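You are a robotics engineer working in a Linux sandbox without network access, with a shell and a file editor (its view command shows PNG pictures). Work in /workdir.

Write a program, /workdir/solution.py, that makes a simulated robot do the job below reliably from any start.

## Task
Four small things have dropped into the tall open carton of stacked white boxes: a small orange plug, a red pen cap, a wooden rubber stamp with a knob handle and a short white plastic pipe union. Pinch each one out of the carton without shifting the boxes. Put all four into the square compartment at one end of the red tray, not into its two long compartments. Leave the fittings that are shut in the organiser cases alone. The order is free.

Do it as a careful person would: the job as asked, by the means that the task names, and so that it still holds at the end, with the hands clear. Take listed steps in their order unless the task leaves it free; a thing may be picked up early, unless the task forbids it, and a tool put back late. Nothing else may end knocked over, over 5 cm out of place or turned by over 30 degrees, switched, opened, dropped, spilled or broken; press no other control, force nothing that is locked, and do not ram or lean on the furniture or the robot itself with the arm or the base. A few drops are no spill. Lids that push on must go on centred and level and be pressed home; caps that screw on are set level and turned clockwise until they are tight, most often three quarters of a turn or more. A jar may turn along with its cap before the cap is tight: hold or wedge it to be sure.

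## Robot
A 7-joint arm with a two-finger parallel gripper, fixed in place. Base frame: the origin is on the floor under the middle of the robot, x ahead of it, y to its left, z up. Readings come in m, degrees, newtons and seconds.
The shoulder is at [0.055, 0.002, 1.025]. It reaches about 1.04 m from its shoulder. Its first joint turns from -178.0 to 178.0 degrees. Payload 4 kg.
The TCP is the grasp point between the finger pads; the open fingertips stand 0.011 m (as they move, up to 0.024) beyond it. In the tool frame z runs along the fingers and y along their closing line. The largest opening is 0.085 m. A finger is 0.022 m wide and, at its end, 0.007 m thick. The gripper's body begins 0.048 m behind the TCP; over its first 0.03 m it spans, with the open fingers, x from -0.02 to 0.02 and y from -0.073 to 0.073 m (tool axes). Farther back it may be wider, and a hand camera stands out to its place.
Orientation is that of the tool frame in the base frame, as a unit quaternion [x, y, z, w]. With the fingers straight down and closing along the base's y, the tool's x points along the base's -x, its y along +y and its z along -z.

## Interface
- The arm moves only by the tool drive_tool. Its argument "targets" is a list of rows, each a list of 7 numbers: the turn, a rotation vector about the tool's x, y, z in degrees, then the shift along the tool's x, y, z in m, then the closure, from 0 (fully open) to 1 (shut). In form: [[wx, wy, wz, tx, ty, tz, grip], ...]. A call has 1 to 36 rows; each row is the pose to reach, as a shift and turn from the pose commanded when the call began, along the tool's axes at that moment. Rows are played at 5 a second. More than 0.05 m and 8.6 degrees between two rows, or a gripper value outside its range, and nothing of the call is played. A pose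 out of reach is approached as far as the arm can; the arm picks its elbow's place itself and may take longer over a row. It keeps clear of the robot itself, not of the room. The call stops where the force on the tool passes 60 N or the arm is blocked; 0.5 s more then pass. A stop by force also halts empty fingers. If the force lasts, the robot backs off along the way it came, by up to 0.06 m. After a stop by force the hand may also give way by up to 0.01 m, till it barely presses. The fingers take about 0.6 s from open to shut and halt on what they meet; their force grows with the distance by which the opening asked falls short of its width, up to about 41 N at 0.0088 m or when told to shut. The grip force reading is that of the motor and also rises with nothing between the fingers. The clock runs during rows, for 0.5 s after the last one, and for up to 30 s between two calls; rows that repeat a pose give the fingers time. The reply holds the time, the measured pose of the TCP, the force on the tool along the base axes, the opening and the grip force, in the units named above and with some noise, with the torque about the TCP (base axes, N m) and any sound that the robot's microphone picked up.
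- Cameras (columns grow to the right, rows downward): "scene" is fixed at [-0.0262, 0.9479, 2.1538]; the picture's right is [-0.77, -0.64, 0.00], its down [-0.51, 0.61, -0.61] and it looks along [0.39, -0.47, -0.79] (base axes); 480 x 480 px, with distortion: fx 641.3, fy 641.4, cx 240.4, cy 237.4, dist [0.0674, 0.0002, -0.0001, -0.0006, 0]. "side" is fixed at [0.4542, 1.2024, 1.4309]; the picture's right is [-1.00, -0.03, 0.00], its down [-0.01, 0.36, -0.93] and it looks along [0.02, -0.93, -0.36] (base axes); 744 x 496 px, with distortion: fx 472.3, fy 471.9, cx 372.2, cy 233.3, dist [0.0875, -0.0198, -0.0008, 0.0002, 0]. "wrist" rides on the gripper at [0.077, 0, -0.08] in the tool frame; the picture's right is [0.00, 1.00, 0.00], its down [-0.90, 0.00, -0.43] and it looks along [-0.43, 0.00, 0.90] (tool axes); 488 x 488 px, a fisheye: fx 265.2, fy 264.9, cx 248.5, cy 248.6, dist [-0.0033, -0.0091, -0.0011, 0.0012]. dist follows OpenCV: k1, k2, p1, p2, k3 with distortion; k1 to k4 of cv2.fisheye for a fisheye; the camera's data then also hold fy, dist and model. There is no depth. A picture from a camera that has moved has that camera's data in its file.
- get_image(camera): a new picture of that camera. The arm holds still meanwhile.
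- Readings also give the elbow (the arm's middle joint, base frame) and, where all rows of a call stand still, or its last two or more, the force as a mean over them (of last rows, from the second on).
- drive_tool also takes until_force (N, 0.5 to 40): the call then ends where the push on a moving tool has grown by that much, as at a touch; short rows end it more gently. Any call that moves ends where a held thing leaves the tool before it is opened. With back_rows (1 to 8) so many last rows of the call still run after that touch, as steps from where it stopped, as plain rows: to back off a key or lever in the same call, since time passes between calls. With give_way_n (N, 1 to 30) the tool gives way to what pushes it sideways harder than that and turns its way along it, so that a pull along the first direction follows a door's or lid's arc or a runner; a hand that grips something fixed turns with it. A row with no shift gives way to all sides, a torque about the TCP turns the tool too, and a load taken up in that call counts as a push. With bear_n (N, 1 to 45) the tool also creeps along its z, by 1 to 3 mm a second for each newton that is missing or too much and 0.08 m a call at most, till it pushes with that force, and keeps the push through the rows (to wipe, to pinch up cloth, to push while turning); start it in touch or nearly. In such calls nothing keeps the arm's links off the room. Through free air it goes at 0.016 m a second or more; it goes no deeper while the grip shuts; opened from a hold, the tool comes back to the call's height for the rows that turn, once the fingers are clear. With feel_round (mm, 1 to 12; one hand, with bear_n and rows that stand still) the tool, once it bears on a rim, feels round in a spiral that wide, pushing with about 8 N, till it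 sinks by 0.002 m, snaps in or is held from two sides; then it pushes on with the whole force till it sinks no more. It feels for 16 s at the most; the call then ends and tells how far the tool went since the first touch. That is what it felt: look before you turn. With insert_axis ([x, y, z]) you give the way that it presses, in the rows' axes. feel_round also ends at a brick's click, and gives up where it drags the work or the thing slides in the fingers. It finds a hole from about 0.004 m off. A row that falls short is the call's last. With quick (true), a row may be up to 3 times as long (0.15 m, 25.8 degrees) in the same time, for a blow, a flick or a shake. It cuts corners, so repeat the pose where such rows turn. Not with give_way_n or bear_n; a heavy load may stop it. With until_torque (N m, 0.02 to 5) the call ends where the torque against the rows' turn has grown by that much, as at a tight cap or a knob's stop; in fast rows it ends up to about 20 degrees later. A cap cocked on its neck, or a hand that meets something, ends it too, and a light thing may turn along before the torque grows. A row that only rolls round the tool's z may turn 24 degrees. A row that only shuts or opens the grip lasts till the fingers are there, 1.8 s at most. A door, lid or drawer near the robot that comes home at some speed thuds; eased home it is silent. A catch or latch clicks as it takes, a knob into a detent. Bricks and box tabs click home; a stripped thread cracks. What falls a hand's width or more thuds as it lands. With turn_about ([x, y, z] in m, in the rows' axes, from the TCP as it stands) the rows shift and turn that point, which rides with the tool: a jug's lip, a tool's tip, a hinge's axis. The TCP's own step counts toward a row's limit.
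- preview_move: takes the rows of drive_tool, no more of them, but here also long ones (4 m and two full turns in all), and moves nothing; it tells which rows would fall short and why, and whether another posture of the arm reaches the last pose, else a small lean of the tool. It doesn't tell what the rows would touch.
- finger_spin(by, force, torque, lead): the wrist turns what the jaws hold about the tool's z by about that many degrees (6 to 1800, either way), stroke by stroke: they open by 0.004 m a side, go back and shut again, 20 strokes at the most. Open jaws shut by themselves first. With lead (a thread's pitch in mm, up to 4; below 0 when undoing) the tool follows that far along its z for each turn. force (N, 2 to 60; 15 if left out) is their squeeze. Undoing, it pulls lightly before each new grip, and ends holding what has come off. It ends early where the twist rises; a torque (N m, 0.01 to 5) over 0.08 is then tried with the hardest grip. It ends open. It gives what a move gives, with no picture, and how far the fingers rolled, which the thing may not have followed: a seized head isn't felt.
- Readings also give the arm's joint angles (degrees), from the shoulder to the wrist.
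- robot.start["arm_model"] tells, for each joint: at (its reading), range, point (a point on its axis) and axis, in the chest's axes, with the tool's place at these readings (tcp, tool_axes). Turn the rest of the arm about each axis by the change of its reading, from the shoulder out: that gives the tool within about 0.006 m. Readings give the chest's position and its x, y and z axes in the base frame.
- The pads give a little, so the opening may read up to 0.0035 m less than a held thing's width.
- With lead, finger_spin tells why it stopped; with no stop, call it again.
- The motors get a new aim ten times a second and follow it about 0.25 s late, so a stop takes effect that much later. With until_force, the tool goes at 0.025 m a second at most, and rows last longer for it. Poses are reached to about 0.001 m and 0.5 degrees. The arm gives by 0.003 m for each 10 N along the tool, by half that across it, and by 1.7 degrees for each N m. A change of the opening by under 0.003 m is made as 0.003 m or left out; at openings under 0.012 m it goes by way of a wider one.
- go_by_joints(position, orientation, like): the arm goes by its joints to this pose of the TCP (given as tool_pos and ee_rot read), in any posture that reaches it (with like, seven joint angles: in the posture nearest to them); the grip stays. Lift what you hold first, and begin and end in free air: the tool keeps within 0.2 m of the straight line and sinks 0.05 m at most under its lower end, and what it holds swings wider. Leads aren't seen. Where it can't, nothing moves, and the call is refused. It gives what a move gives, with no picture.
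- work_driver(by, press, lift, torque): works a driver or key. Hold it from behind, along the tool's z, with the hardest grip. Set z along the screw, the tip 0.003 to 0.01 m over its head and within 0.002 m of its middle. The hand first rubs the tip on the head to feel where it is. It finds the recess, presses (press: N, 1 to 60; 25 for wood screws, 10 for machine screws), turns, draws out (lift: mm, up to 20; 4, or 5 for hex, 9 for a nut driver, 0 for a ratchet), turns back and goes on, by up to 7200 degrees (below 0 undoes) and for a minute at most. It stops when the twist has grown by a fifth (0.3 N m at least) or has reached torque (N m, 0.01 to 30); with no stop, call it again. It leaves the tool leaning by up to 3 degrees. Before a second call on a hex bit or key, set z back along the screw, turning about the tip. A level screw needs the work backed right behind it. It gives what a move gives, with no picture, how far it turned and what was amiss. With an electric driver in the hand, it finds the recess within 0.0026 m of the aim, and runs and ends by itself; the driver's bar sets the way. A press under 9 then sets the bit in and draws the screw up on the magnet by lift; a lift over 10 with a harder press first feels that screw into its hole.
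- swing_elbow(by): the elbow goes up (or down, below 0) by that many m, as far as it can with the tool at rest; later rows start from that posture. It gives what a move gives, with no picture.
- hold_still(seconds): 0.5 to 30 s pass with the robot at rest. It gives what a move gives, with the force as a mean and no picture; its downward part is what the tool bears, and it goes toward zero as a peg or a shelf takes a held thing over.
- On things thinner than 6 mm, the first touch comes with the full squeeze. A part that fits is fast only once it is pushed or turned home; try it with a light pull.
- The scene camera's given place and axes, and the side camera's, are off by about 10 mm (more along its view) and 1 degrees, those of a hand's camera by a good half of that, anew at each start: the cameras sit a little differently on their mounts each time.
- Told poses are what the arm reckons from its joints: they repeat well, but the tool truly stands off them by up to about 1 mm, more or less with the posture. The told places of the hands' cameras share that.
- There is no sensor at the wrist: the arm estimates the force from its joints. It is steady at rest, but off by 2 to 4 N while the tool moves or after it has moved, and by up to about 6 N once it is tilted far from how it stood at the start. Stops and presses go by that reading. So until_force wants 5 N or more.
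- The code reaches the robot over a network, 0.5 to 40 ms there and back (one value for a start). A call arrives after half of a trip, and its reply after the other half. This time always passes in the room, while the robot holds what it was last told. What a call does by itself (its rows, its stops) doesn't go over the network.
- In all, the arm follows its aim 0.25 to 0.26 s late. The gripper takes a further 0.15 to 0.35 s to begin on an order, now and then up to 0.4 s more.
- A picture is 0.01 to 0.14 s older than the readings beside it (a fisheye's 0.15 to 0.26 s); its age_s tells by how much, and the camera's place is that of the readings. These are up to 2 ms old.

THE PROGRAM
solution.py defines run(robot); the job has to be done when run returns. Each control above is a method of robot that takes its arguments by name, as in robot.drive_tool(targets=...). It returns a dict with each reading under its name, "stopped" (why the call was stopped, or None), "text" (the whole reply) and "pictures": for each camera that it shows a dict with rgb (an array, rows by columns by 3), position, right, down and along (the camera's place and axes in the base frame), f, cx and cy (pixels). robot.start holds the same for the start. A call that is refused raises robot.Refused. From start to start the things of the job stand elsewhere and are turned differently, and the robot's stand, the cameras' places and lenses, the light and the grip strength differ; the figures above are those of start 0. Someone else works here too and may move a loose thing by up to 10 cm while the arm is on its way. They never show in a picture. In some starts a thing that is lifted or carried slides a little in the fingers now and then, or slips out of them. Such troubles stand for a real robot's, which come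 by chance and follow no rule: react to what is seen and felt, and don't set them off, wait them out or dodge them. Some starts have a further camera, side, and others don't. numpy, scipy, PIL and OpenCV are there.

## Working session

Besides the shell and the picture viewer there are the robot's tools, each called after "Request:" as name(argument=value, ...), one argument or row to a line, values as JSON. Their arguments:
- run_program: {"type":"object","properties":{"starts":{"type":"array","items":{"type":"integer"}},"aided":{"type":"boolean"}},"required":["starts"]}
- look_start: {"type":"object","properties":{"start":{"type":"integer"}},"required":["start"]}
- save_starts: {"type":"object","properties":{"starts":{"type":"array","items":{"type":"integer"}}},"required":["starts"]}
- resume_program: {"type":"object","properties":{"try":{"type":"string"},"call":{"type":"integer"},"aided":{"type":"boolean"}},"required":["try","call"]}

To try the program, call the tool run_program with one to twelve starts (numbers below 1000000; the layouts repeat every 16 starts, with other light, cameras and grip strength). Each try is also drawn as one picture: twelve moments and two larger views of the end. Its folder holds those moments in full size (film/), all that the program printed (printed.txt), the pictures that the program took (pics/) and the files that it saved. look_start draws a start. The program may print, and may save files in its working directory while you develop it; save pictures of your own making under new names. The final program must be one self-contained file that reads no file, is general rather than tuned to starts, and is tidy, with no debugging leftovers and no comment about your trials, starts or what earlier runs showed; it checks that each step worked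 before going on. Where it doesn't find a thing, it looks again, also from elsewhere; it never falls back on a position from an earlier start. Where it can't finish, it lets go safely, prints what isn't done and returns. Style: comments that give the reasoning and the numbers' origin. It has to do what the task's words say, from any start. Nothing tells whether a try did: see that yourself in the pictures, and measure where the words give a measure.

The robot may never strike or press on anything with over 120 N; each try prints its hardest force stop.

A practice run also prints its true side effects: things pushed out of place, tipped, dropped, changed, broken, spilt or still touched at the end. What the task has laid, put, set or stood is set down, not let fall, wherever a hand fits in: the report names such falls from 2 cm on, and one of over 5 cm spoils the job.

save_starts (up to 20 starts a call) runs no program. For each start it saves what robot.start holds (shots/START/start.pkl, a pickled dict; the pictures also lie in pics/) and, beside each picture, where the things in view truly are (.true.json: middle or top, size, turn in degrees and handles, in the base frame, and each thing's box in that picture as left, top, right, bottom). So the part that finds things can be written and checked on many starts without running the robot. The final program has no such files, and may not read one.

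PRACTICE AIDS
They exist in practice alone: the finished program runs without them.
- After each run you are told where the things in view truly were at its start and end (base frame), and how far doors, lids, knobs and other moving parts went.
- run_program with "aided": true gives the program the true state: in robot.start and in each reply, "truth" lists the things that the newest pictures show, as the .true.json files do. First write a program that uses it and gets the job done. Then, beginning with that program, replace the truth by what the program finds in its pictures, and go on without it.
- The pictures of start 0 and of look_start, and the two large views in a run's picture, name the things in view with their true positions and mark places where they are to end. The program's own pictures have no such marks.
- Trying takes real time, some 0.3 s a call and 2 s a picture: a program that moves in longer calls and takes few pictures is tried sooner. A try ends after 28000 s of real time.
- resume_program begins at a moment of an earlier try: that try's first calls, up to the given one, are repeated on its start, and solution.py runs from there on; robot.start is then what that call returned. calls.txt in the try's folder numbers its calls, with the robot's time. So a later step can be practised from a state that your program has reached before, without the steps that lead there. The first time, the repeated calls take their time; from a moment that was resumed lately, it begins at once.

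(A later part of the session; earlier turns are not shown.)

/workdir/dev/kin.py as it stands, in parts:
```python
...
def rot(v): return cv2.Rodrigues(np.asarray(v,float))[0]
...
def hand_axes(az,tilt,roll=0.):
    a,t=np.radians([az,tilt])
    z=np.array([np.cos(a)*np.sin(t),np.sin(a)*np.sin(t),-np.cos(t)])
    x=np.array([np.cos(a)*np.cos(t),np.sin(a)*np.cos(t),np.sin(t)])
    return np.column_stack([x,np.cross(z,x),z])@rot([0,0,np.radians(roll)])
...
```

Request:
run_program(
  starts=[0],
  aided=true,
)

```text
start 0: the program ran to its end; ended at 66 s after 68 calls; force stops 0; side effects: tall flap front was changed; picture: runs/002_start0/film.png
truly, at the start (base frame, m): pipe plug middle [0.601, 0.389, 1.163], turned -135.0 degrees; parts tray middle [0.419, 0.523, 0.926], turned 55.0 degrees; rubber stamp middle [0.477, 0.279, 1.192], turned -45.0 degrees; marker cap middle [0.506, 0.342, 1.174], turned -135.0 degrees; pipe union middle [0.676, 0.355, 1.193], turned 95.0 degrees; right tall carton flap middle [0.526, 0.145, 1.117], turned to 262.0 degrees (shut 0.0, open 190.0); diode box middle [0.594, 0.189, 1.212], turned -129.0 degrees; relay box middle [0.591, 0.209, 1.176], turned -131.0 degrees; hose kit box middle [0.521, 0.278, 1.108], turned -140.0 degrees; hose kit box middle [0.655, 0.117, 1.11], turned -140.0 degrees; breaker box middle [0.686, 0.088, 1.171], turned -140.0 degrees; lamp box middle [0.703, 0.098, 1.202], turned -53.0 degrees; level sender box middle [0.652, 0.234, 1.177], turned -126.0 degrees; tall carton middle [0.638, 0.239, 1.035], turned -135.0 degrees; solenoid box middle [0.664, 0.244, 1.218], turned -122.0 degrees; front tall carton flap middle [0.475, 0.43, 1.117], turned to 243.5 degrees (shut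 0.0, open 190.0)
truly, at the end (base frame, m): pipe plug middle [0.601, 0.389, 1.163], turned -135.0 degrees; parts tray middle [0.419, 0.523, 0.926], turned 55.0 degrees; rubber stamp middle [0.478, 0.279, 1.192], turned -45.0 degrees; marker cap middle [0.507, 0.342, 1.174], turned -135.0 degrees; pipe union middle [0.649, 0.341, 1.193], turned 95.0 degrees; front tall carton flap middle [0.493, 0.408, 1.109], turned to 266.0 degrees (shut 0.0, open 190.0); hose kit box middle [0.521, 0.278, 1.108], turned -140.0 degrees; hose kit box middle [0.621, 0.361, 1.108], turned -140.0 degrees; relay box middle [0.591, 0.209, 1.176], turned -131.0 degrees; level sender box middle [0.653, 0.234, 1.177], turned -127.0 degrees; diode box middle [0.594, 0.189, 1.212], turned -129.0 degrees; right tall carton flap middle [0.526, 0.145, 1.117], turned to 262.0 degrees (shut 0.0, open 190.0); solenoid box middle [0.664, 0.244, 1.218], turned -122.0 degrees; tall carton middle [0.638, 0.239, 1.035], turned -135.0 degrees; left tall carton flap middle [0.757, 0.338, 1.114], turned to 256.0 degrees (shut 0.0, open 190.0); right taped organiser latch middle [0.617, 0.784, 0.969], turned to -0.0 degrees (shut 0.0, open 75.0)
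truly, parts that move: right tall carton flap turns from 0 (shut) to 190 (open) degrees: 262 at the start, 262 to 262 on the way, 262 at the end; front tall carton flap turns from 0 (shut) to 190 (open) degrees: 243.5 at the start, 243.5 to 266 on the way, 266 at the end; left tall carton flap turns from 0 (shut) to 190 (open) degrees: 256 at the start, 256 to 256 on the way, 256 at the end; right taped organiser latch turns from 0 (shut) to 75 (open) degrees: -0 at the start, -0 to -0 on the way, -0 at the end; right flat organiser latch turns from 0 (shut) to 75 (open) degrees: -0 at the start, -0 to -0 on the way, -0 at the end; right slim organiser latch turns from 0 (shut) to 75 (open) degrees: -0 at the start, -0 to -0 on the way, -0 at the end
2.0, -9.4]
move err [ 0.0111 -0.0084  0.0071] [-0.38  0.62  1.14] [57.0, 22.6, 5.3, 61.3, -2.9, 75.6, 2.0] None [] 33.5 [-0.2, -0.1, -1.7]
move err [ 0.0008  0.0002 -0.001 ] [-0.06 -0.12  0.06] [62.5, 23.2, 12.5, 61.9, -6.3, 75.5, -40.9] None [] 35.6 [-2.3, 1.3, -1.6]
move err [-0.0004 -0.0003  0.0004] [-0.22 -0.   -0.1 ] [67.0, 23.4, 20.2, 61.9, -10.1, 76.2, -83.5] None [] 37.8 [0.1, 0.7, -1.0]
move err [-0.0003 -0.     -0.0003] [ 0.32 -0.17 -0.2 ] [71.7, 23.6, 28.1, 62.9, -14.0, 75.7, -125.9] None [] 39.9 [-0.9, -0.6, -2.8]
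move err [ 0.0005 -0.0002 -0.0001] [ 0.48 -0.13  0.2 ] [53.0, 23.7, -4.0, 60.7, 1.8, 76.1, 43.8] None [] 46.4 [-0.5, 0.4, -0.7]
move err [ 0.0005  0.0001 -0.0001] [-0.22 -0.25  0.  ] [47.9, 23.8, -13.2, 61.3, 7.0, 75.3, 85.9] None [] 48.6 [-1.2, 1.2, -1.6]
move err [-0.0003  0.0004 -0.0002] [-0.07 -0.1  -0.2 ] [42.7, 24.8, -22.7, 61.1, 11.8, 75.8, 128.0] None [] 50.7 [0.5, 0.7, -0.9]
move err [ 0.0001 -0.0006  0.    ] [-0.04 -0.37  0.02] [57.1, 23.3, 3.1, 61.1, -1.5, 75.9, 1.0] None [] 55.9 [-1.9, -0.2, 0.2]
move err [-0.0003  0.0003  0.0002] [0.23 0.3  0.17] [56.9, 22.9, 2.9, 62.0, -1.8, 74.9, 1.0] None [] 56.6 [-0.9, 0.5, 0.4]
0 0.0853 0.1
move err [ 0.0001 -0.      0.0001] [-0.15  0.08  0.  ] [57.2, 23.0, 3.0, 61.7, -1.3, 75.2, 0.9] None [] 57.8 [-1.2, 0.8, 0.8]
move err [ 0.0001 -0.      0.0003] [-0.15  0.08  0.  ] [57.3, 23.0, 3.0, 61.7, -1.3, 75.2, 0.9] None [] 58.5 [-1.2, 0.8, 0.9]
0.2 0.0679 0.0
move err [-0.0002  0.0001 -0.0003] [-0.04 -0.37  0.02] [57.2, 23.4, 3.0, 61.1, -1.5, 75.9, 0.9] None [] 59.7 [-2.4, 0.5, 0.8]
move err [-0.0003 -0.0002  0.    ] [0.33 0.36 0.19] [56.9, 22.8, 2.9, 62.1, -1.8, 74.8, 1.1] None [] 60.5 [-2.7, 0.1, 0.4]
0.4 0.0512 0.1
move err [0.0004 0.0005 0.    ] [-0.15  0.08  0.  ] [57.2, 23.1, 3.0, 61.7, -1.3, 75.1, 0.9] None [] 61.7 [-0.2, 0.2, -0.6]
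move err [-0.0003 -0.0003 -0.0002] [-0.04 -0.37  0.02] [57.1, 23.3, 3.0, 61.1, -1.5, 75.9, 0.9] None [] 62.4 [-0.9, -1.1, -1.0]
0.6 0.0341 0.1
move err [ 0.0007 -0.0003  0.0001] [-0.1  0.1 -0.3] [57.0, 23.0, 2.9, 61.7, -1.5, 75.1, 1.4] None [] 63.6 [-0.5, 0.8, 0.5]
move err [0.0002 0.0005 0.0003] [-0.1  0.1 -0.3] [57.1, 23.1, 2.9, 61.7, -1.4, 75.2, 1.2] None [] 64.3 [-1.1, 0.9, -0.2]
0.8 0.017 0.0
move err [-0.0006 -0.      0.0002] [ 0.37 -0.26  0.35] [56.8, 23.2, 2.8, 61.3, -1.9, 75.7, 0.9] None [] 65.5 [-0.9, 1.5, -0.3]
move err [0.0004 0.0003 0.0001] [-0.17  0.09  0.1 ] [57.3, 23.1, 3.0, 61.7, -1.2, 75.1, 0.7] None [] 66.2 [-0.6, 1.1, -1.5]
1 0.0 30.9
```

```bash
cd /workdir; ls runs/002_start0 runs/002_start0/film; head -70 runs/002_start0/printed.txt | cut -c1-220; head -8 runs/002_start0/calls.txt | cut -c1-200
```

```text
runs/002_start0:
calls.txt
film
film.png
log.pkl
pics
printed.txt
solution.py

runs/002_start0/film:
00_0s.png
01_12s.png
02_24s.png
03_29s.png
04_33s.png
05_38s.png
06_40s.png
07_46s.png
08_49s.png
09_51s.png
10_62s.png
11_66s.png
move err [ 0.0015  0.     -0.0232] [0.   0.11 0.  ] [-125.3, -7.5, -115.4, 58.9, -7.6, 117.6, -173.8] None [] 2.7 [0.5, 0.8, -1.6]
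time_s: 2.7
tool_pos: [0.3615, 0.0341, 1.2768]
ee_rot: [0.0, 1.0, 0.0, 0.0]
wrist_force: [0.5, 0.8, -1.6]
wrist_torque: [-0.17, 0.05, 0.03]
gripper_width: 0.0853
grip_force: 0.0
joint angles: [-125.3, -7.5, -115.4, 58.9, -7.6, 117.6, -173.8]
elbow: [0.0831, 0.058, 1.441]
out of reach, approached as far as the arm can: row 6 (row 6: joint 6, 7 at its end (1 is at the shoulder); short by 0.024 m and 0.0 degrees)
joints allow a turn about the tool's z of: [0.0, -350.0]
chest position: [-0.0001, 0.0002, 1.0249]
chest axes: [[1.0, 0.0, 0.0], [0.0, 1.0, 0.0], [0.0, 0.0, 1.0]]
carton [0.49245044 0.28382105 1.32898424] [ 3.29591083e+01  1.55253325e-01 -1.33736879e-02  7.08891825e+01
 -2.48733881e-01  6.39662309e+01  3.28449520e-01]
time_s: 12.2
tool_pos: [0.4928, 0.2838, 1.3289]
ee_rot: [0.885, 0.264, 0.368, -0.112]
wrist_force: [-3.3, 0.5, -2.0]
wrist_torque: [0.11, -0.43, -0.07]
gripper_width: 0.0853
grip_force: 0.1
joint angles: [22.8, 0.4, -10.1, 70.8, -0.4, 63.7, 0.3]
elbow: [0.0641, -0.0041, 1.4459]
chest position: [-0.0001, 0.0002, 1.0249]
chest axes: [[1.0, 0.0, 0.0], [0.0, 1.0, 0.0], [0.0, 0.0, 1.0]]
move err [0.     0.0003 0.0003] [-0.33 -0.21 -0.16] [22.9, 0.7, -10.6, 70.1, 0.5, 64.4, 0.0] None [] 12.9 [-2.6, -1.1, -1.4]
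carton [0.57518629 0.20350626 1.32408552] [ 13.72158758   6.05823016  -0.12394476  65.5029995  -14.94807291
  65.86149828  45.25944618]
move err [-0.0001 -0.0005  0.    ] [ 0.16  0.14 -0.1 ] [10.8, 6.2, -3.5, 65.3, -14.5, 66.0, 45.0] None [] 14.4 [-3.1, 0.2, -1.2]
carton [0.64401605 0.22475712 1.31511804] [ 13.43036223  12.78050395  -0.1838186   62.73404596 -17.77993769
  57.49108973  47.75093285]
move err [ 0.0001  0.0005 -0.0003] [ 0.43 -0.26  0.14] [10.7, 13.3, -4.0, 61.9, -16.3, 58.1, 46.7] None [] 15.5 [-3.8, 0.0, -2.6]
carton [0.58090794 0.34187649 1.3092474 ] [ 3.30395701e+01  1.22259862e+01 -7.98925246e-03  6.30093837e+01
 -2.12945034e-01  5.67749380e+01  2.74111378e-01]
move err [ 0.0008 -0.0001 -0.0009] [-0.37  0.48  0.1 ] [32.2, 12.0, -1.7, 63.9, 1.3, 55.7, -1.0] None [] 17.0 [-1.7, 0.0, -2.0]
carton [0.49856732 0.4463734  1.31511804] [ 52.66636398  12.74031832   0.16839356  62.74354243  17.3850742
  57.38768591 -47.23887708]
move err [-0.0005 -0.0005  0.0004] [-0.06 -0.04 -0.09] [52.8, 12.8, 0.2, 62.6, 17.6, 57.7, -47.2] None [] 18.6 [-3.0, -0.9, -1.9]
carton [0.4516852  0.39168153 1.32408552] [ 52.29423132   6.02488663   0.10316829  65.50707382  14.54760926
  65.76496367 -44.7103046 ]
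move err [-0.0005  0.0003 -0.0003] [ 0.22 -0.17 -0.05] [51.5, 6.0, -0.7, 65.4, 14.4, 65.8, -44.6] None [] 19.7 [-3.8, -0.4, -1.6]
carton [0.45037127 0.25620412 1.31959157] [ 3.28559320e+01 -1.01758188e+01 -1.92192220e-02  8.55617927e+01
 -3.90342085e-01  5.46209541e+01  4.86692461e-01]
move err [ 0.     -0.0007 -0.0003] [-0.05 -0.1   0.18] [44.5, -10.6, 8.4, 85.7, 4.1, 54.9, -3.3] None [] 21.4 [-3.6, 1.8, -0.7]
carton [0.64230418 0.38217139 1.30103918] [ 3.30675133e+01  1.84843645e+01 -6.17396166e-03  6.15306900e+01
 -2.46429960e-01  4.49966268e+01  2.93829236e-01]
move err [-0.0003  0.0003  0.0017] [ 0.08  0.06 -0.24] [41.6, 18.4, 13.6, 61.6, -8.6, 45.4, 5.3] None [] 23.5 [-3.6, -1.9, 0.2]
tray [0.42136604 0.52477976 1.31630245] [ 5.52532966e+01  2.79388357e+01  5.93401009e-03  2.86480896e+01
 -1.25837531e-01  8.84222362e+01  1.68208635e-01]
move err [ 0.      0.0009 -0.0013] [-0.26 -0.03  0.03] [57.5, 27.9, 6.1, 28.9, -4.0, 88.3, 1.2] None [] 26.0 [-1.4, 1.4, -1.6]
tray [0.44433812 0.55814005 1.14821797] [ 5.52759443e+01  2.98728333e+01 -9.43969095e-04  5.53100249e+01
 -1.03934485e-01  6.48284403e+01  1.95420672e-01]
move err [ 0.0004 -0.0005  0.0007] [0.01 0.01 0.2 ] [58.9, 29.8, 7.4, 55.4, -5.2, 65.0, 2.8] None [] 27.7 [-1.2, 1.6, -0.5]
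tray [0.36727534 0.61608865 1.1005398 ] [ 65.72154495  31.74536392   0.14966556  60.83972834   5.87568376
  57.93180404 -31.97400189]
move err [-0.0001  0.0005 -0.0002] [-0.01 -0.08  0.01] [72.2, 32.0, 12.7, 60.8, -3.3, 58.1, -26.7] None [] 29.0 [-0.9, -0.6, -1.0]
tray [0.46742537 0.59166761 1.04095377] [ 5.52962309e+01  4.05919755e+01  2.74873591e-03  5.36240246e+01
 -8.68852958e-02  6.07862147e+01  1.83621664e-01]
move err [ 0.0011  0.     -0.0007] [-0.19 -0.04 -0.03] [57.6, 40.7, 5.2, 53.6, -4.3, 60.9, 2.4] None [] 30.5 [-1.6, 1.8, -1.9]
tray [0.52596249 0.50681586 1.1005398 ] [44.84061974 31.76791756 -0.15379308 60.8214299  -6.08294745 57.95776306
 32.37564942]
move err [-0.0129  0.0109 -0.0069] [ 0.83 -0.   -1.07] [44.8, 32.0, -2.7, 61.5, -4.4, 57.3, 31.5] None [] 31.8 [-12.5, 12.0, -9.4]
move err [ 0.0111 -0.0084  0.0071] [-0.38  0.62  1.14] [57.0, 22.6, 5.3, 61.3, -2.9, 75.6, 2.0] None [] 33.5 [-0.2, -0.1, -1.7]
move err [ 0.0008  0.0002 -0.001 ] [-0.06 -0.12  0.06] [62.5, 23.2, 12.5, 61.9, -6.3, 75.5, -40.9] None [] 35.6 [-2.3, 1.3, -1.6]
move err [-0.0004 -0.0003  0.0004] [-0.22 -0.   -0.1 ] [67.0, 23.4, 20.2, 61.9, -10.1, 76.2, -83.5] None [] 37.8 [0.1, 0.7, -1.0]
move err [-0.0003 -0.     -0.0003] [ 0.32 -0.17 -0.2 ] [71.7, 23.6, 28.1, 62.9, -14.0, 75.7, -125.9] None [] 39.9 [-0.9, -0.6, -2.8]
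move err [ 0.0005 -0.0002 -0.0001] [ 0.48 -0.13  0.2 ] [53.0, 23.7, -4.0, 60.7, 1.8, 76.1, 43.8] None [] 46.4 [-0.5, 0.4, -0.7]
move err [ 0.0005  0.0001 -0.0001] [-0.22 -0.25  0.  ] [47.9, 23.8, -13.2, 61.3, 7.0, 75.3, 85.9] None [] 48.6 [-1.2, 1.2, -1.6]
1 2.7 s drive_tool
2 12.2 s go_by_joints
3 12.9 s drive_tool
4 12.9 s get_image
5 14.4 s drive_tool
6 14.4 s get_image
7 15.5 s drive_tool
8 15.5 s get_image
```

View /workdir/runs/002_start0/film.png

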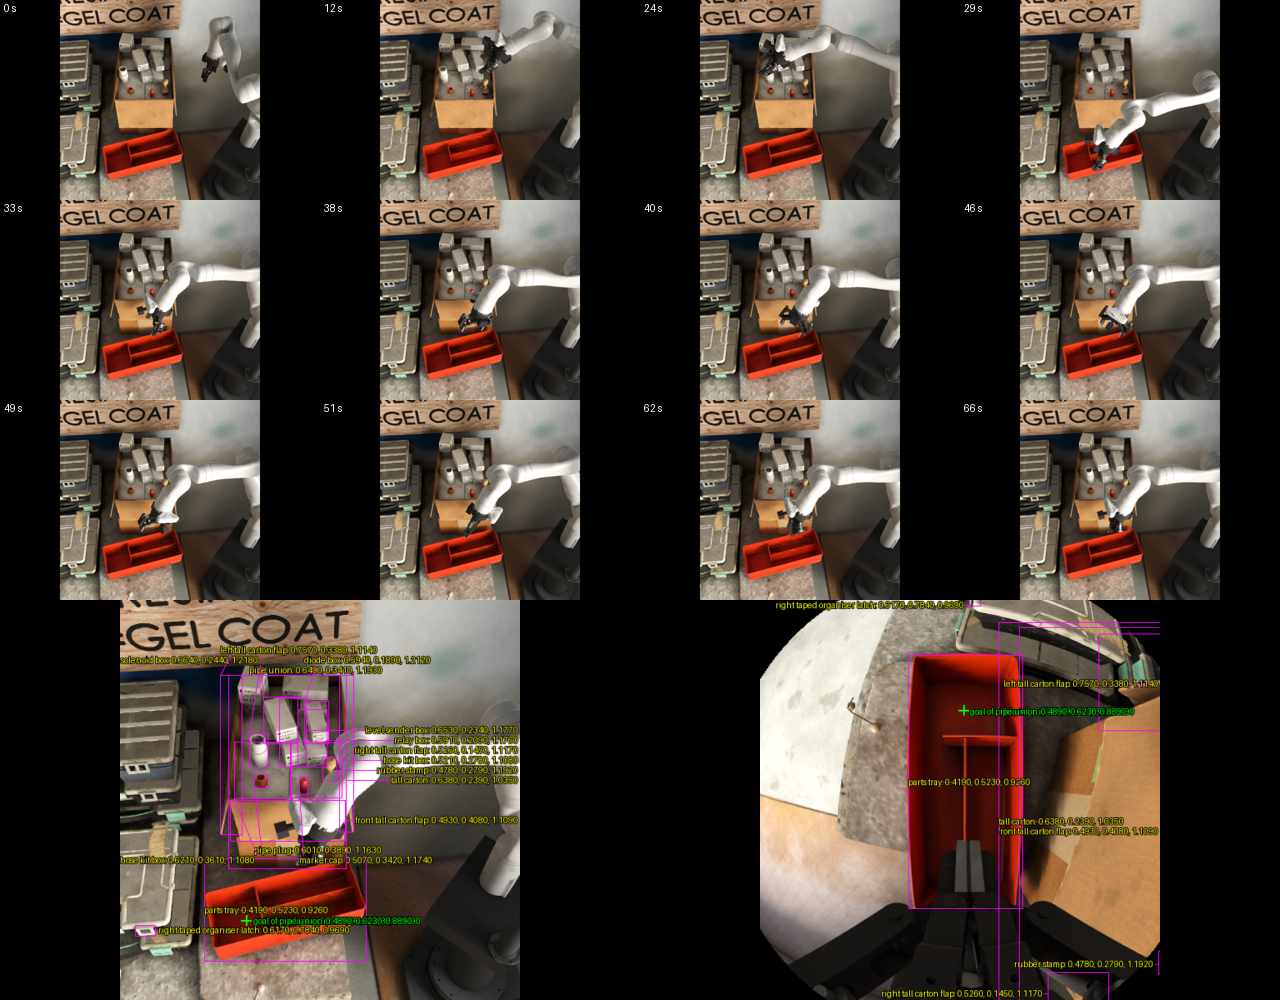

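```bash
cd /workdir; cat > dev/v.py <<'E'
import pickle,sys,numpy as np,cv2
from scipy.spatial.transform import Rotation as Ro
L=pickle.load(open('runs/002_start0/log.pkl','rb'))
for i,r in enumerate(L):
    c=list(r['pictures'])[0];p=r['pictures'][c];R=Ro.from_quat(r['ee_rot']).as_matrix()
    if c=='wrist' and i%2==0:print(i,r['tag'],np.round(R.T@(p['position']-r['tool_pos']),4),np.round(R.T@p['along'],3),p['age_s'],[t['centre'] for t in r['truth'] if t['name']=='pipe union'])
W=[r['pictures']['wrist']['rgb'] for r in L if 'wrist' in r['pictures']]
cv2.imwrite('dev/w.png',np.vstack([np.hstack([W[j] for j in I]) for I in ([0,1,2],[3,4,7],[9,10,11])])[:,:,::-1])
print(L[0]['text'])
E
python3 dev/v.py
```

```text
Traceback (most recent call last):
  File "/workdir/dev/v.py", line 5, in <module>
    c=list(r['pictures'])[0];p=r['pictures'][c];R=Ro.from_quat(r['ee_rot']).as_matrix()
                                                               ~^^^^^^^^^^
KeyError: 'ee_rot'
```

View /workdir/dev/w.png

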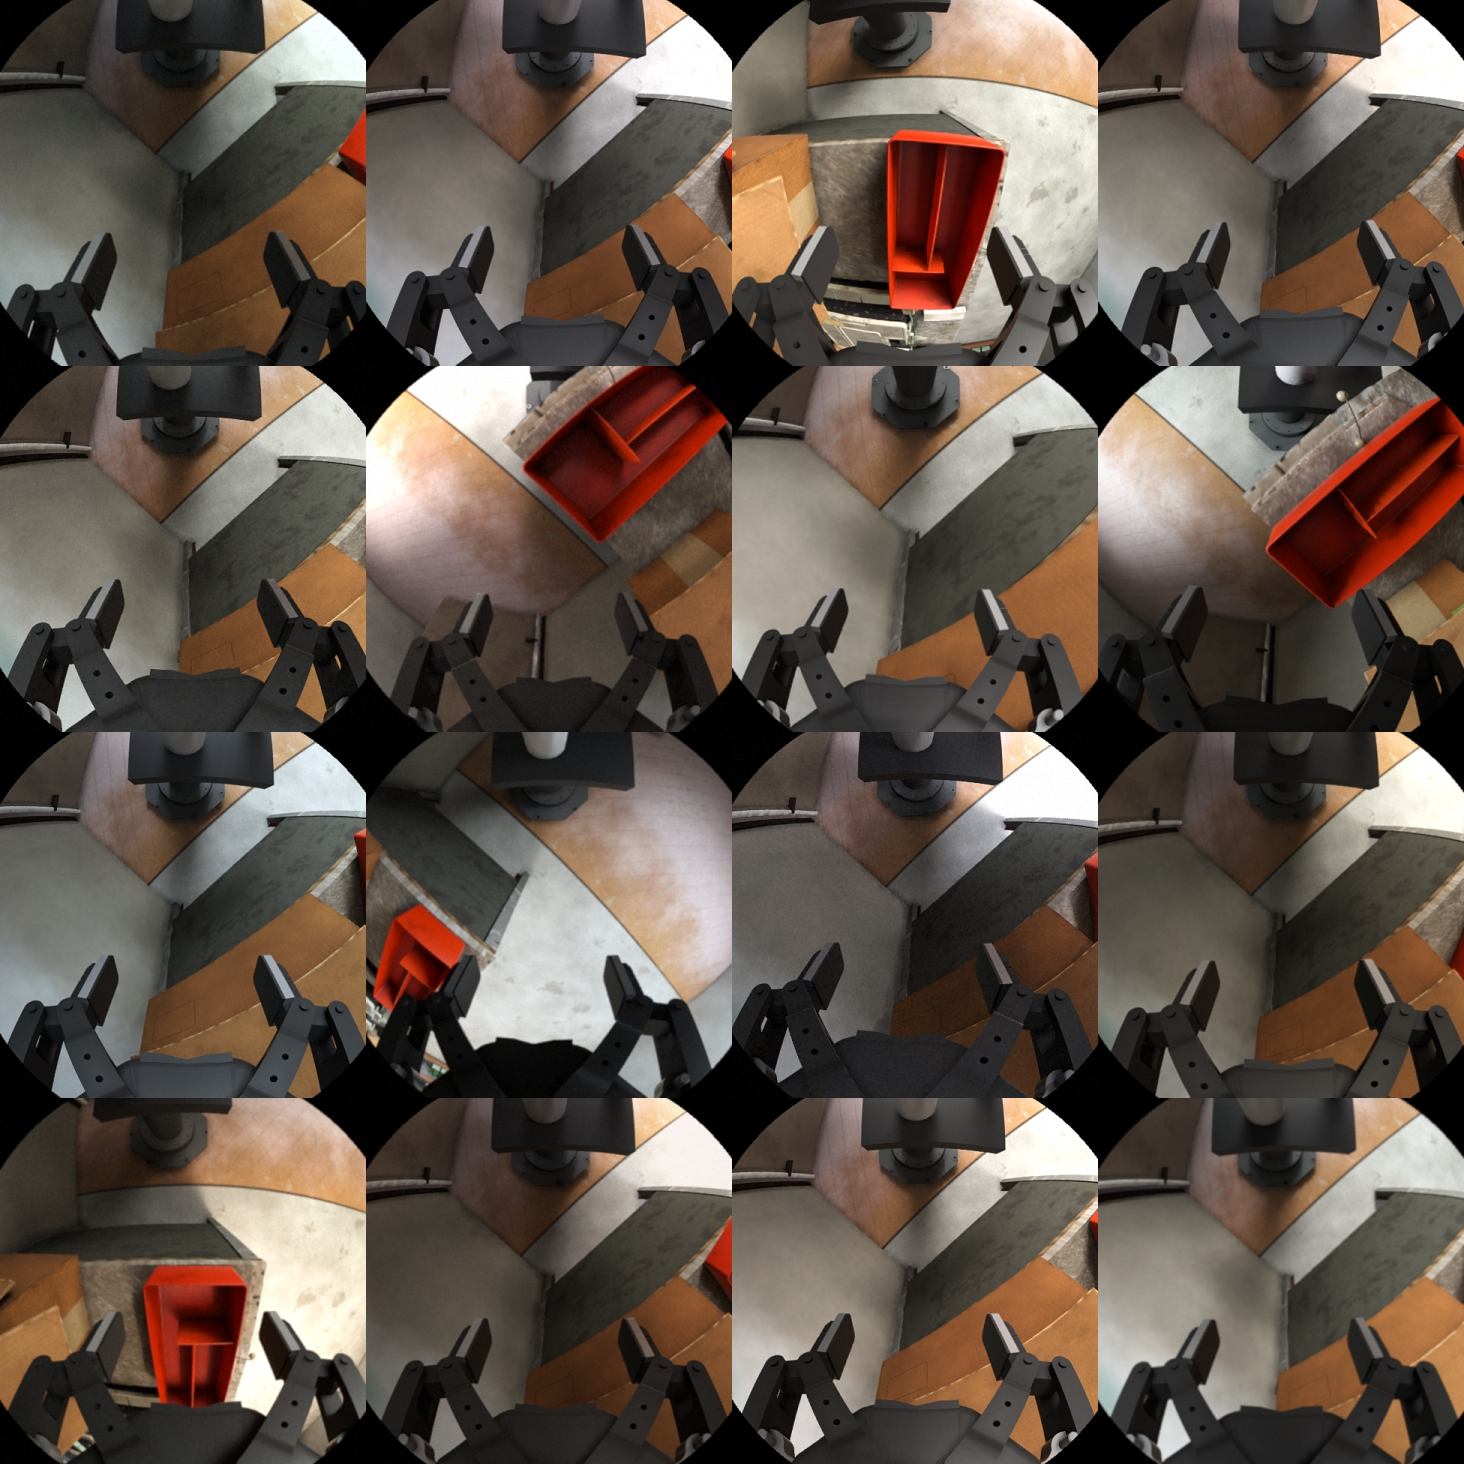

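```bash
cd /workdir; cat > dev/v.py <<'E'
import pickle,sys,numpy as np,cv2
L=pickle.load(open('runs/002_start0/log.pkl','rb'))
print(L[0].keys(),L[0]['text'])
for i,r in enumerate(L[:14]):
    c=list(r['pictures'])[0];p=r['pictures'][c]
    print(i,r['tag'],p['position'],p['age_s'],[t['centre'] for t in r['truth'] if t['name']=='pipe union'])
W=[r['pictures']['wrist']['rgb'] for r in L if 'wrist' in r['pictures']]
cv2.imwrite('dev/w.png',np.vstack([np.hstack([W[j] for j in I]) for I in ([0,1,2],[3,4,7],[9,10,11])])[:,:,::-1])
E
python3 dev/v.py
```

```text
dict_keys(['stopped', 'text', 'taken', 'truth', 'pictures', 'tag']) taken
0 carton [0.4898 0.2834 1.4397] 0.215 [[0.676, 0.355, 1.193]]
1 carton [0.5505 0.226  1.4295] 0.196 [[0.676, 0.355, 1.193]]
2 carton [0.6122 0.2432 1.4191] 0.223 [[0.676, 0.355, 1.193]]
3 carton [0.5728 0.3371 1.4184] 0.204 [[0.676, 0.355, 1.193]]
4 carton [0.5011 0.4101 1.4201] 0.219 [[0.676, 0.355, 1.193]]
5 carton [0.4624 0.3605 1.4293] 0.212 [[0.676, 0.355, 1.193]]
6 carton [0.4398 0.2485 1.4293] 0.22 [[0.676, 0.355, 1.193]]
7 carton [0.6227 0.3707 1.4114] 0.199 [[0.649, 0.341, 1.193]]
8 x [-0.0262  0.9479  2.1538] 0.093 [[0.649, 0.341, 1.193]]
9 tray [0.43   0.5397 1.4242] 0.225 [[0.649, 0.341, 1.193]]
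10 tray [0.459  0.5792 1.2561] 0.215 [[0.649, 0.341, 1.193]]
11 tray [0.4006 0.6203 1.2054] 0.198 [[0.649, 0.341, 1.193]]
12 tray [0.4872 0.6211 1.1446] 0.223 [[0.649, 0.341, 1.193]]
13 tray [0.503  0.5509 1.1984] 0.205 [[0.649, 0.341, 1.193]]
```

View /workdir/dev/w.png

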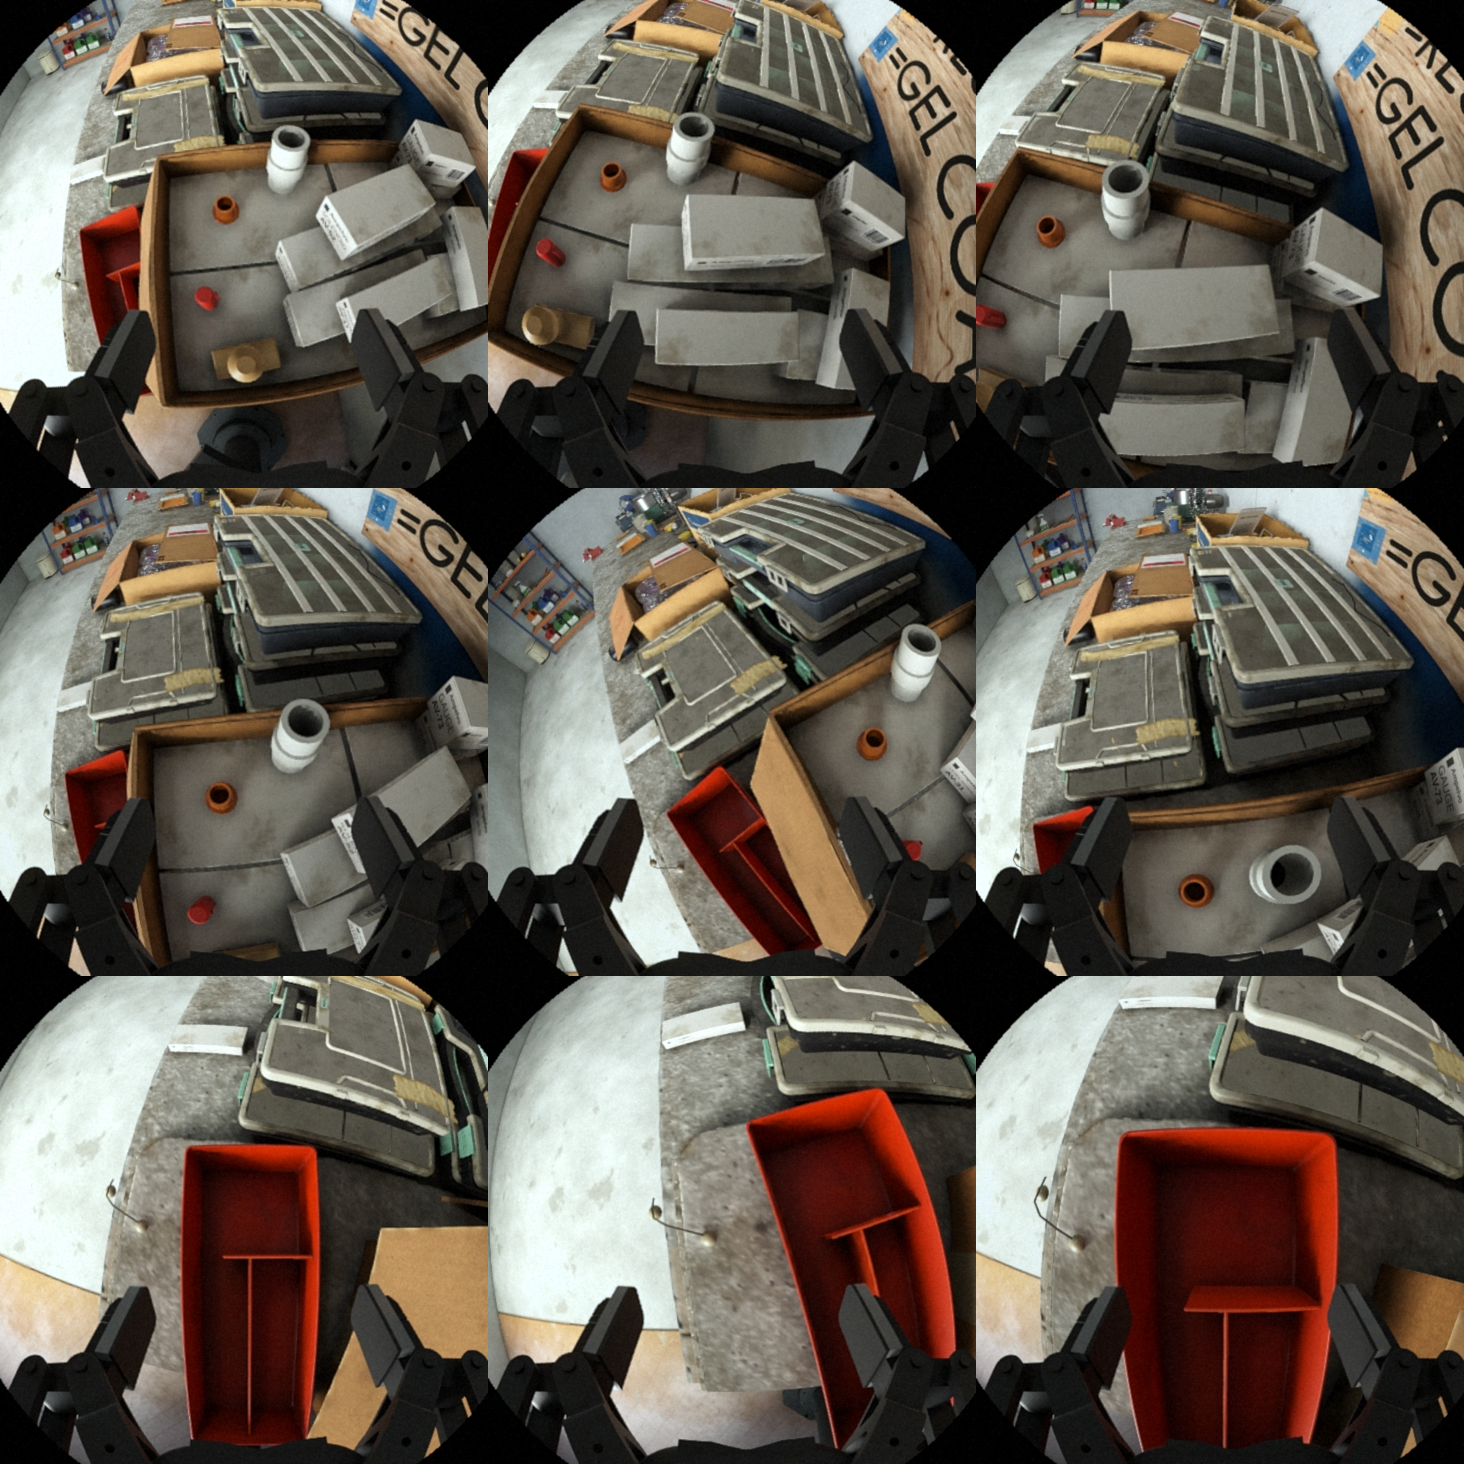

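```bash
cd /workdir; cat > dev/v.py <<'E'
import pickle,sys,numpy as np,cv2
sys.path.insert(0,'dev');from kin import *
L=pickle.load(open('runs/002_start0/log.pkl','rb'))
H=[r['pictures']['side'] for r in L if r['tag']=='hand' and 'side' in r['pictures']]
c=np.array([.419,.523,1.15]);a=np.radians(55.28);p0=c-.05*np.array([np.cos(a),np.sin(a),0])
out=[]
for p,roll in zip(H,(0,45,90,135,-45,-90,-135)):
    R=hand_axes(np.degrees(np.arctan2(c[1],c[0]-.06)),20,roll)
    M=np.array([p['right'],p['down'],p['along']]);K=np.array([[p['f'],0,p['cx']],[0,p['fy'],p['cy']],[0,0,1]])
    pr=lambda X:cv2.projectPoints(((np.atleast_2d(X)@R.T+p0)-p['position'])@M.T,np.zeros(3),np.zeros(3),K,p['dist'])[0][:,0]
    u=pr([0,0,-.12])[0].astype(int);x0,y0=u[0]-90,u[1]-110
    im=cv2.resize(p['rgb'][y0:y0+240,x0:x0+180],None,fx=2.5,fy=2.5,interpolation=cv2.INTER_CUBIC)
    im=(255*(im/255.)**.6).astype(np.uint8)
    for X,col in (([0,0,0],(255,255,0)),([.077,0,-.08],(0,255,0)),([-.077,0,-.08],(0,255,255)),([0,0,-.142],(255,0,255)),([0,0,-.3095],(255,0,255))):
        v=(pr(X)[0]-[x0,y0]+.5)*2.5;cv2.circle(im,tuple(v.astype(int)),3,col,-1)
    out.append(im)
cv2.imwrite('dev/w.png',np.vstack([np.hstack(out[:3]),np.hstack([out[3],out[4],out[5]])])[:,:,::-1])
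E
python3 dev/v.py
```

```text
(no output)
```

View /workdir/dev/w.png

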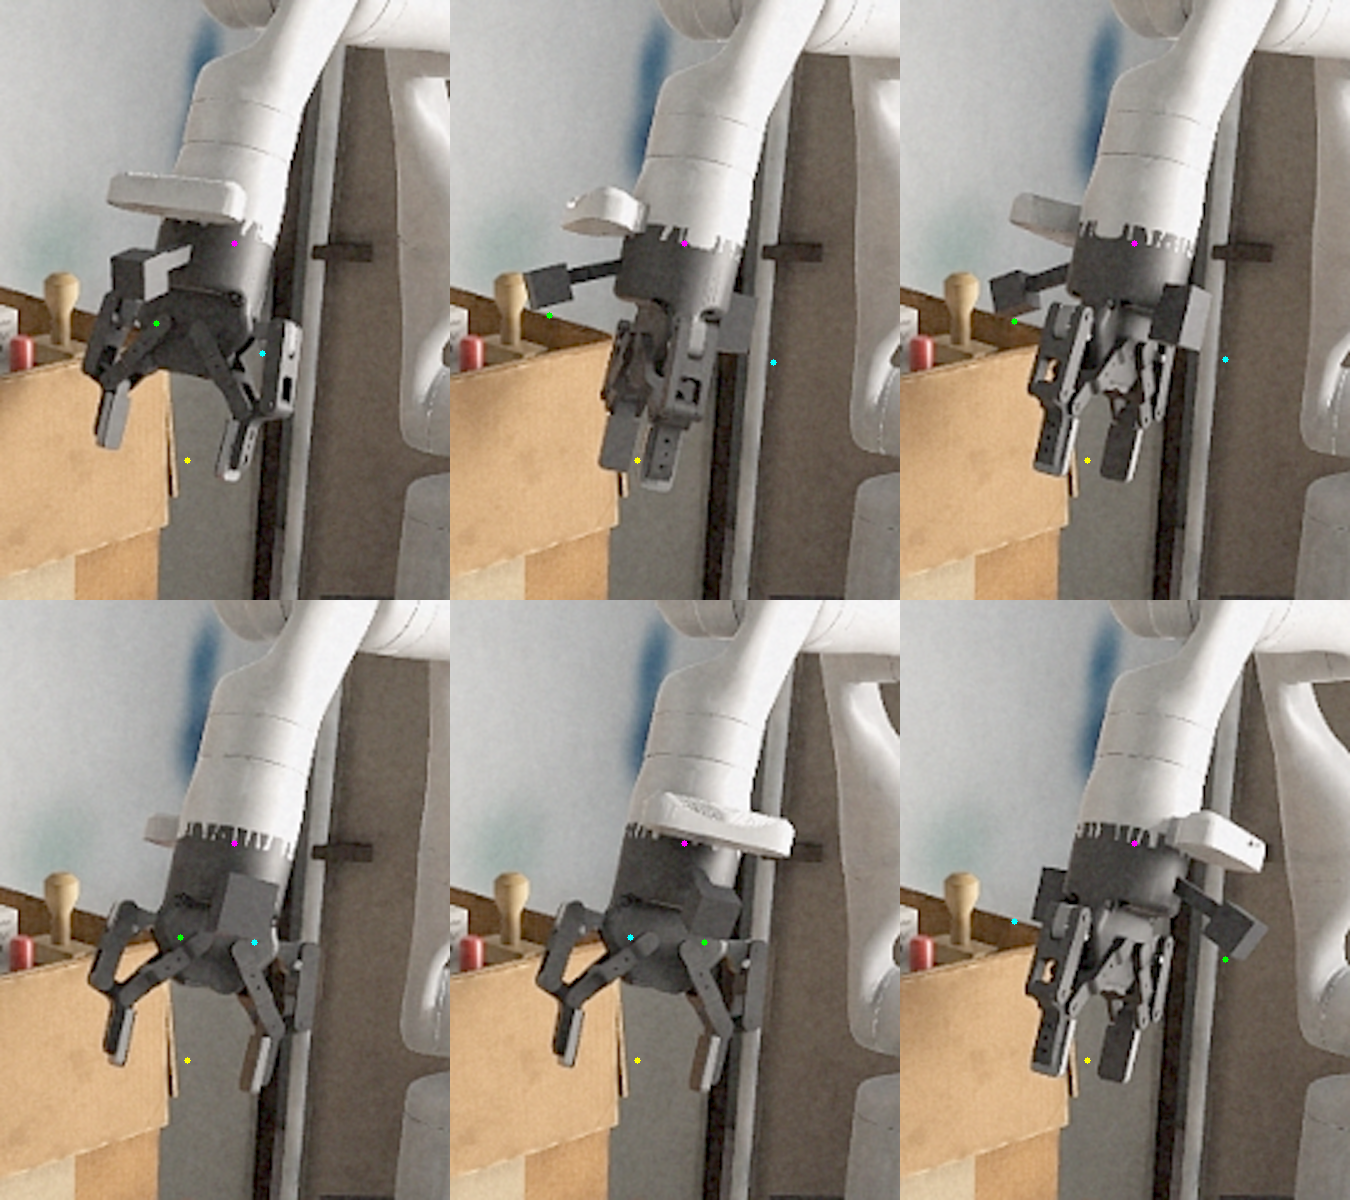

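```bash
cd /workdir
cat > dev/cam.py <<'E'
import numpy as np, cv2
from kin import *
class View:
    def __init__(s,p):
        s.rgb=p['rgb'];s.fish=p.get('model')=='fisheye'
        s.R0=Rot.from_matrix(np.column_stack([p['right'],p['down'],p['along']])).as_matrix();s.p0=np.array(p['position'],float)
        s.f=np.array([p['f'],p.get('fy',p['f'])]);s.c=np.array([p['cx'],p['cy']]);s.k=np.array(p.get('dist',np.zeros(5)),float)
        s.K=np.array([[s.f[0],0,s.c[0]],[0,s.f[1],s.c[1]],[0,0,1]]);s.correct(np.zeros(6))
    def correct(s,d):
        s.R=s.R0@rot(d[:3]);s.p=s.p0+s.R0@d[3:]
    def proj_cam(s,Y):
        r=np.hypot(Y[...,0],Y[...,1])+1e-9
        if s.fish:
            t=np.arctan2(r,Y[...,2]);t2=t*t;k=s.k
            g=t*(1+t2*(k[0]+t2*(k[1]+t2*(k[2]+t2*k[3]))))/r
            return Y[...,:2]*g[...,None]*s.f+s.c
        x=Y[...,:2]/Y[...,2:];r2=(x*x).sum(-1,keepdims=True);k=s.k
        return x*(1+k[0]*r2+k[1]*r2*r2)*s.f+s.c
    def project(s,X): return s.proj_cam((np.asarray(X)-s.p)@s.R)
    def rays_cam(s,u):
        u=np.asarray(u,float).reshape(-1,1,2)
        x=(cv2.fisheye.undistortPoints(u,s.K,s.k[:4]) if s.fish else cv2.undistortPoints(u,s.K,s.k))[:,0]
        r=np.c_[x,np.ones(len(x))];return r/np.linalg.norm(r,axis=1)[:,None]
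    def rays(s,u): return s.rays_cam(u)@s.R.T
def tri(Vs,us):
    A=np.zeros((3,3));b=np.zeros(3)
    for v,u in zip(Vs,us):
        r=v.rays(u)[0];M=np.eye(3)-np.outer(r,r);A+=M;b+=M@v.p
    return np.linalg.solve(A,b)
E
cat > dev/ba0.py <<'E'
import pickle,sys,time,itertools
from cam import *
from scipy.optimize import least_squares
np.set_printoptions(precision=4,suppress=True)
L=pickle.load(open('../runs/002_start0/log.pkl','rb'))
V=[View(r['pictures']['wrist']) for r in L if 'wrist' in r['pictures']][:12]
sift=cv2.SIFT_create(contrastThreshold=.015)
m=np.zeros((488,488),np.uint8);cv2.circle(m,(248,248),275,255,-1)
cv2.fillPoly(m,[np.array([[0,350],[100,290],[170,290],[180,430],[320,430],[330,290],[400,290],[488,350],[488,488],[0,488]])],0)
F=[]
for v in V:
    k,d=sift.detectAndCompute(cv2.cvtColor(v.rgb,cv2.COLOR_RGB2GRAY),m);F.append((v.rays_cam([x.pt for x in k]),d));print(len(k),end=' ')
I,J,A,B=[],[],[],[]
for i,j in itertools.combinations(range(len(V)),2):
    mm=[a for a,b in cv2.BFMatcher().knnMatch(F[i][1],F[j][1],k=2) if a.distance<.7*b.distance]
    for a in mm: I.append(i);J.append(j);A.append(F[i][0][a.queryIdx]);B.append(F[j][0][a.trainIdx])
I,J,A,B=map(np.array,(I,J,A,B));print(len(I))
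def res(x,pv=False):
    for n,v in enumerate(V): v.correct(x[:6]+(x[6+6*n:12+6*n] if pv else 0))
    R=np.array([v.R for v in V]);P=np.array([v.p for v in V])
    a=np.einsum('nij,nj->ni',R[I],A);b=np.einsum('nij,nj->ni',R[J],B);t=P[J]-P[I]
    na=np.cross(t,a);nb=np.cross(t,b)
    e=(na*b).sum(1)/np.sqrt((na*na).sum(1)+(nb*nb).sum(1))*265
    return np.r_[e,x[6:]/np.tile([.0005]*3+[.0003]*3,len(V))*.3] if pv else e
x=np.zeros(6)
for fs in (2,.5,.3):
    x=least_squares(res,x,loss='cauchy',f_scale=fs,x_scale=.01).x;print(np.degrees(x[:3]),x[3:]*1000,np.median(abs(res(x))))
def check():
    out=[]
    for v in V[:7]:
        hsv=cv2.cvtColor(v.rgb,cv2.COLOR_RGB2HSV);u=v.project([.601,.389,1.165])
        mk=(hsv[...,1]>130).astype(np.uint8);n,lab,st,ce=cv2.connectedComponentsWithStats(cv2.morphologyEx(mk,cv2.MORPH_CLOSE,np.ones((9,9))))
        out.append(ce[np.argmin(np.linalg.norm(ce-u,axis=1))])
    X=tri(V[:7],out);print('plug',X,[np.round(v.project(X)-u,1).tolist() for v,u in zip(V,out)])
check()
y=least_squares(res,np.r_[x,np.zeros(6*len(V))],loss='cauchy',f_scale=.3,x_scale=.01,args=(True,)).x
print(np.degrees(y[:3]),y[3:6]*1000,np.median(abs(res(y,True))));print(np.c_[np.degrees(y[6:].reshape(-1,6)[:,:3]),1000*y[6:].reshape(-1,6)[:,3:]].round(2));check()
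np.save('d0.npy',x)
E
cd dev; time python3 ba0.py
```

```text
1693 1670 1816 1943 2013 1970 1796 2003 1662 1437 1714 1239 7969
[ 0.8514 -0.6304  0.1633] [-5.4137 12.9299 -5.3887] 0.7917547634523225
[ 0.9129 -0.4978  0.211 ] [-5.9566 13.8592 -5.9393] 0.7839895130624858
[ 0.9264 -0.4695  0.2157] [-6.0378 14.0087 -5.9287] 0.7849555554458832
plug [0.5828 0.3839 1.1677] [[0.6, 1.0], [0.2, -0.6], [-1.0, -1.1], [0.0, -1.3], [0.9, -0.6], [-0.3, 0.4], [0.1, 1.1]]
[ 0.1169 -0.1205  0.2615] [-3.1727 -0.6426 11.7571] 0.2053681387004514
[[ 0.06  0.01 -0.    0.15 -0.13 -0.03]
 [-0.05 -0.28  0.21  0.32  0.06  0.82]
 [-0.23 -0.39 -0.02 -0.06  1.39 -0.04]
 [-0.    0.17 -0.34 -0.76 -0.06 -0.62]
 [-0.01 -0.   -0.19  1.37 -0.38  0.79]
 [ 0.58 -0.27 -0.03  0.16  0.19 -0.19]
 [-0.01 -0.02 -0.16 -0.18 -0.08  0.42]
 [-0.54  0.14  0.09 -0.29  0.81  2.73]
 [ 0.06  0.    0.04  0.29 -0.05 -0.51]
 [-0.04  0.    0.01 -0.35  0.01  0.39]
 [ 0.01  0.13 -0.31 -0.02  0.32  1.34]
 [ 0.04 -0.08  0.02  0.01 -0.09 -0.16]]
plug [0.5983 0.3885 1.1581] [[-0.0, -0.0], [-0.0, -0.0], [-0.0, -0.3], [-0.2, -0.3], [0.3, -0.1], [0.2, 0.1], [-0.0, 0.3]]
real	0m9.277s
user	0m16.327s
sys	0m0.331s
```

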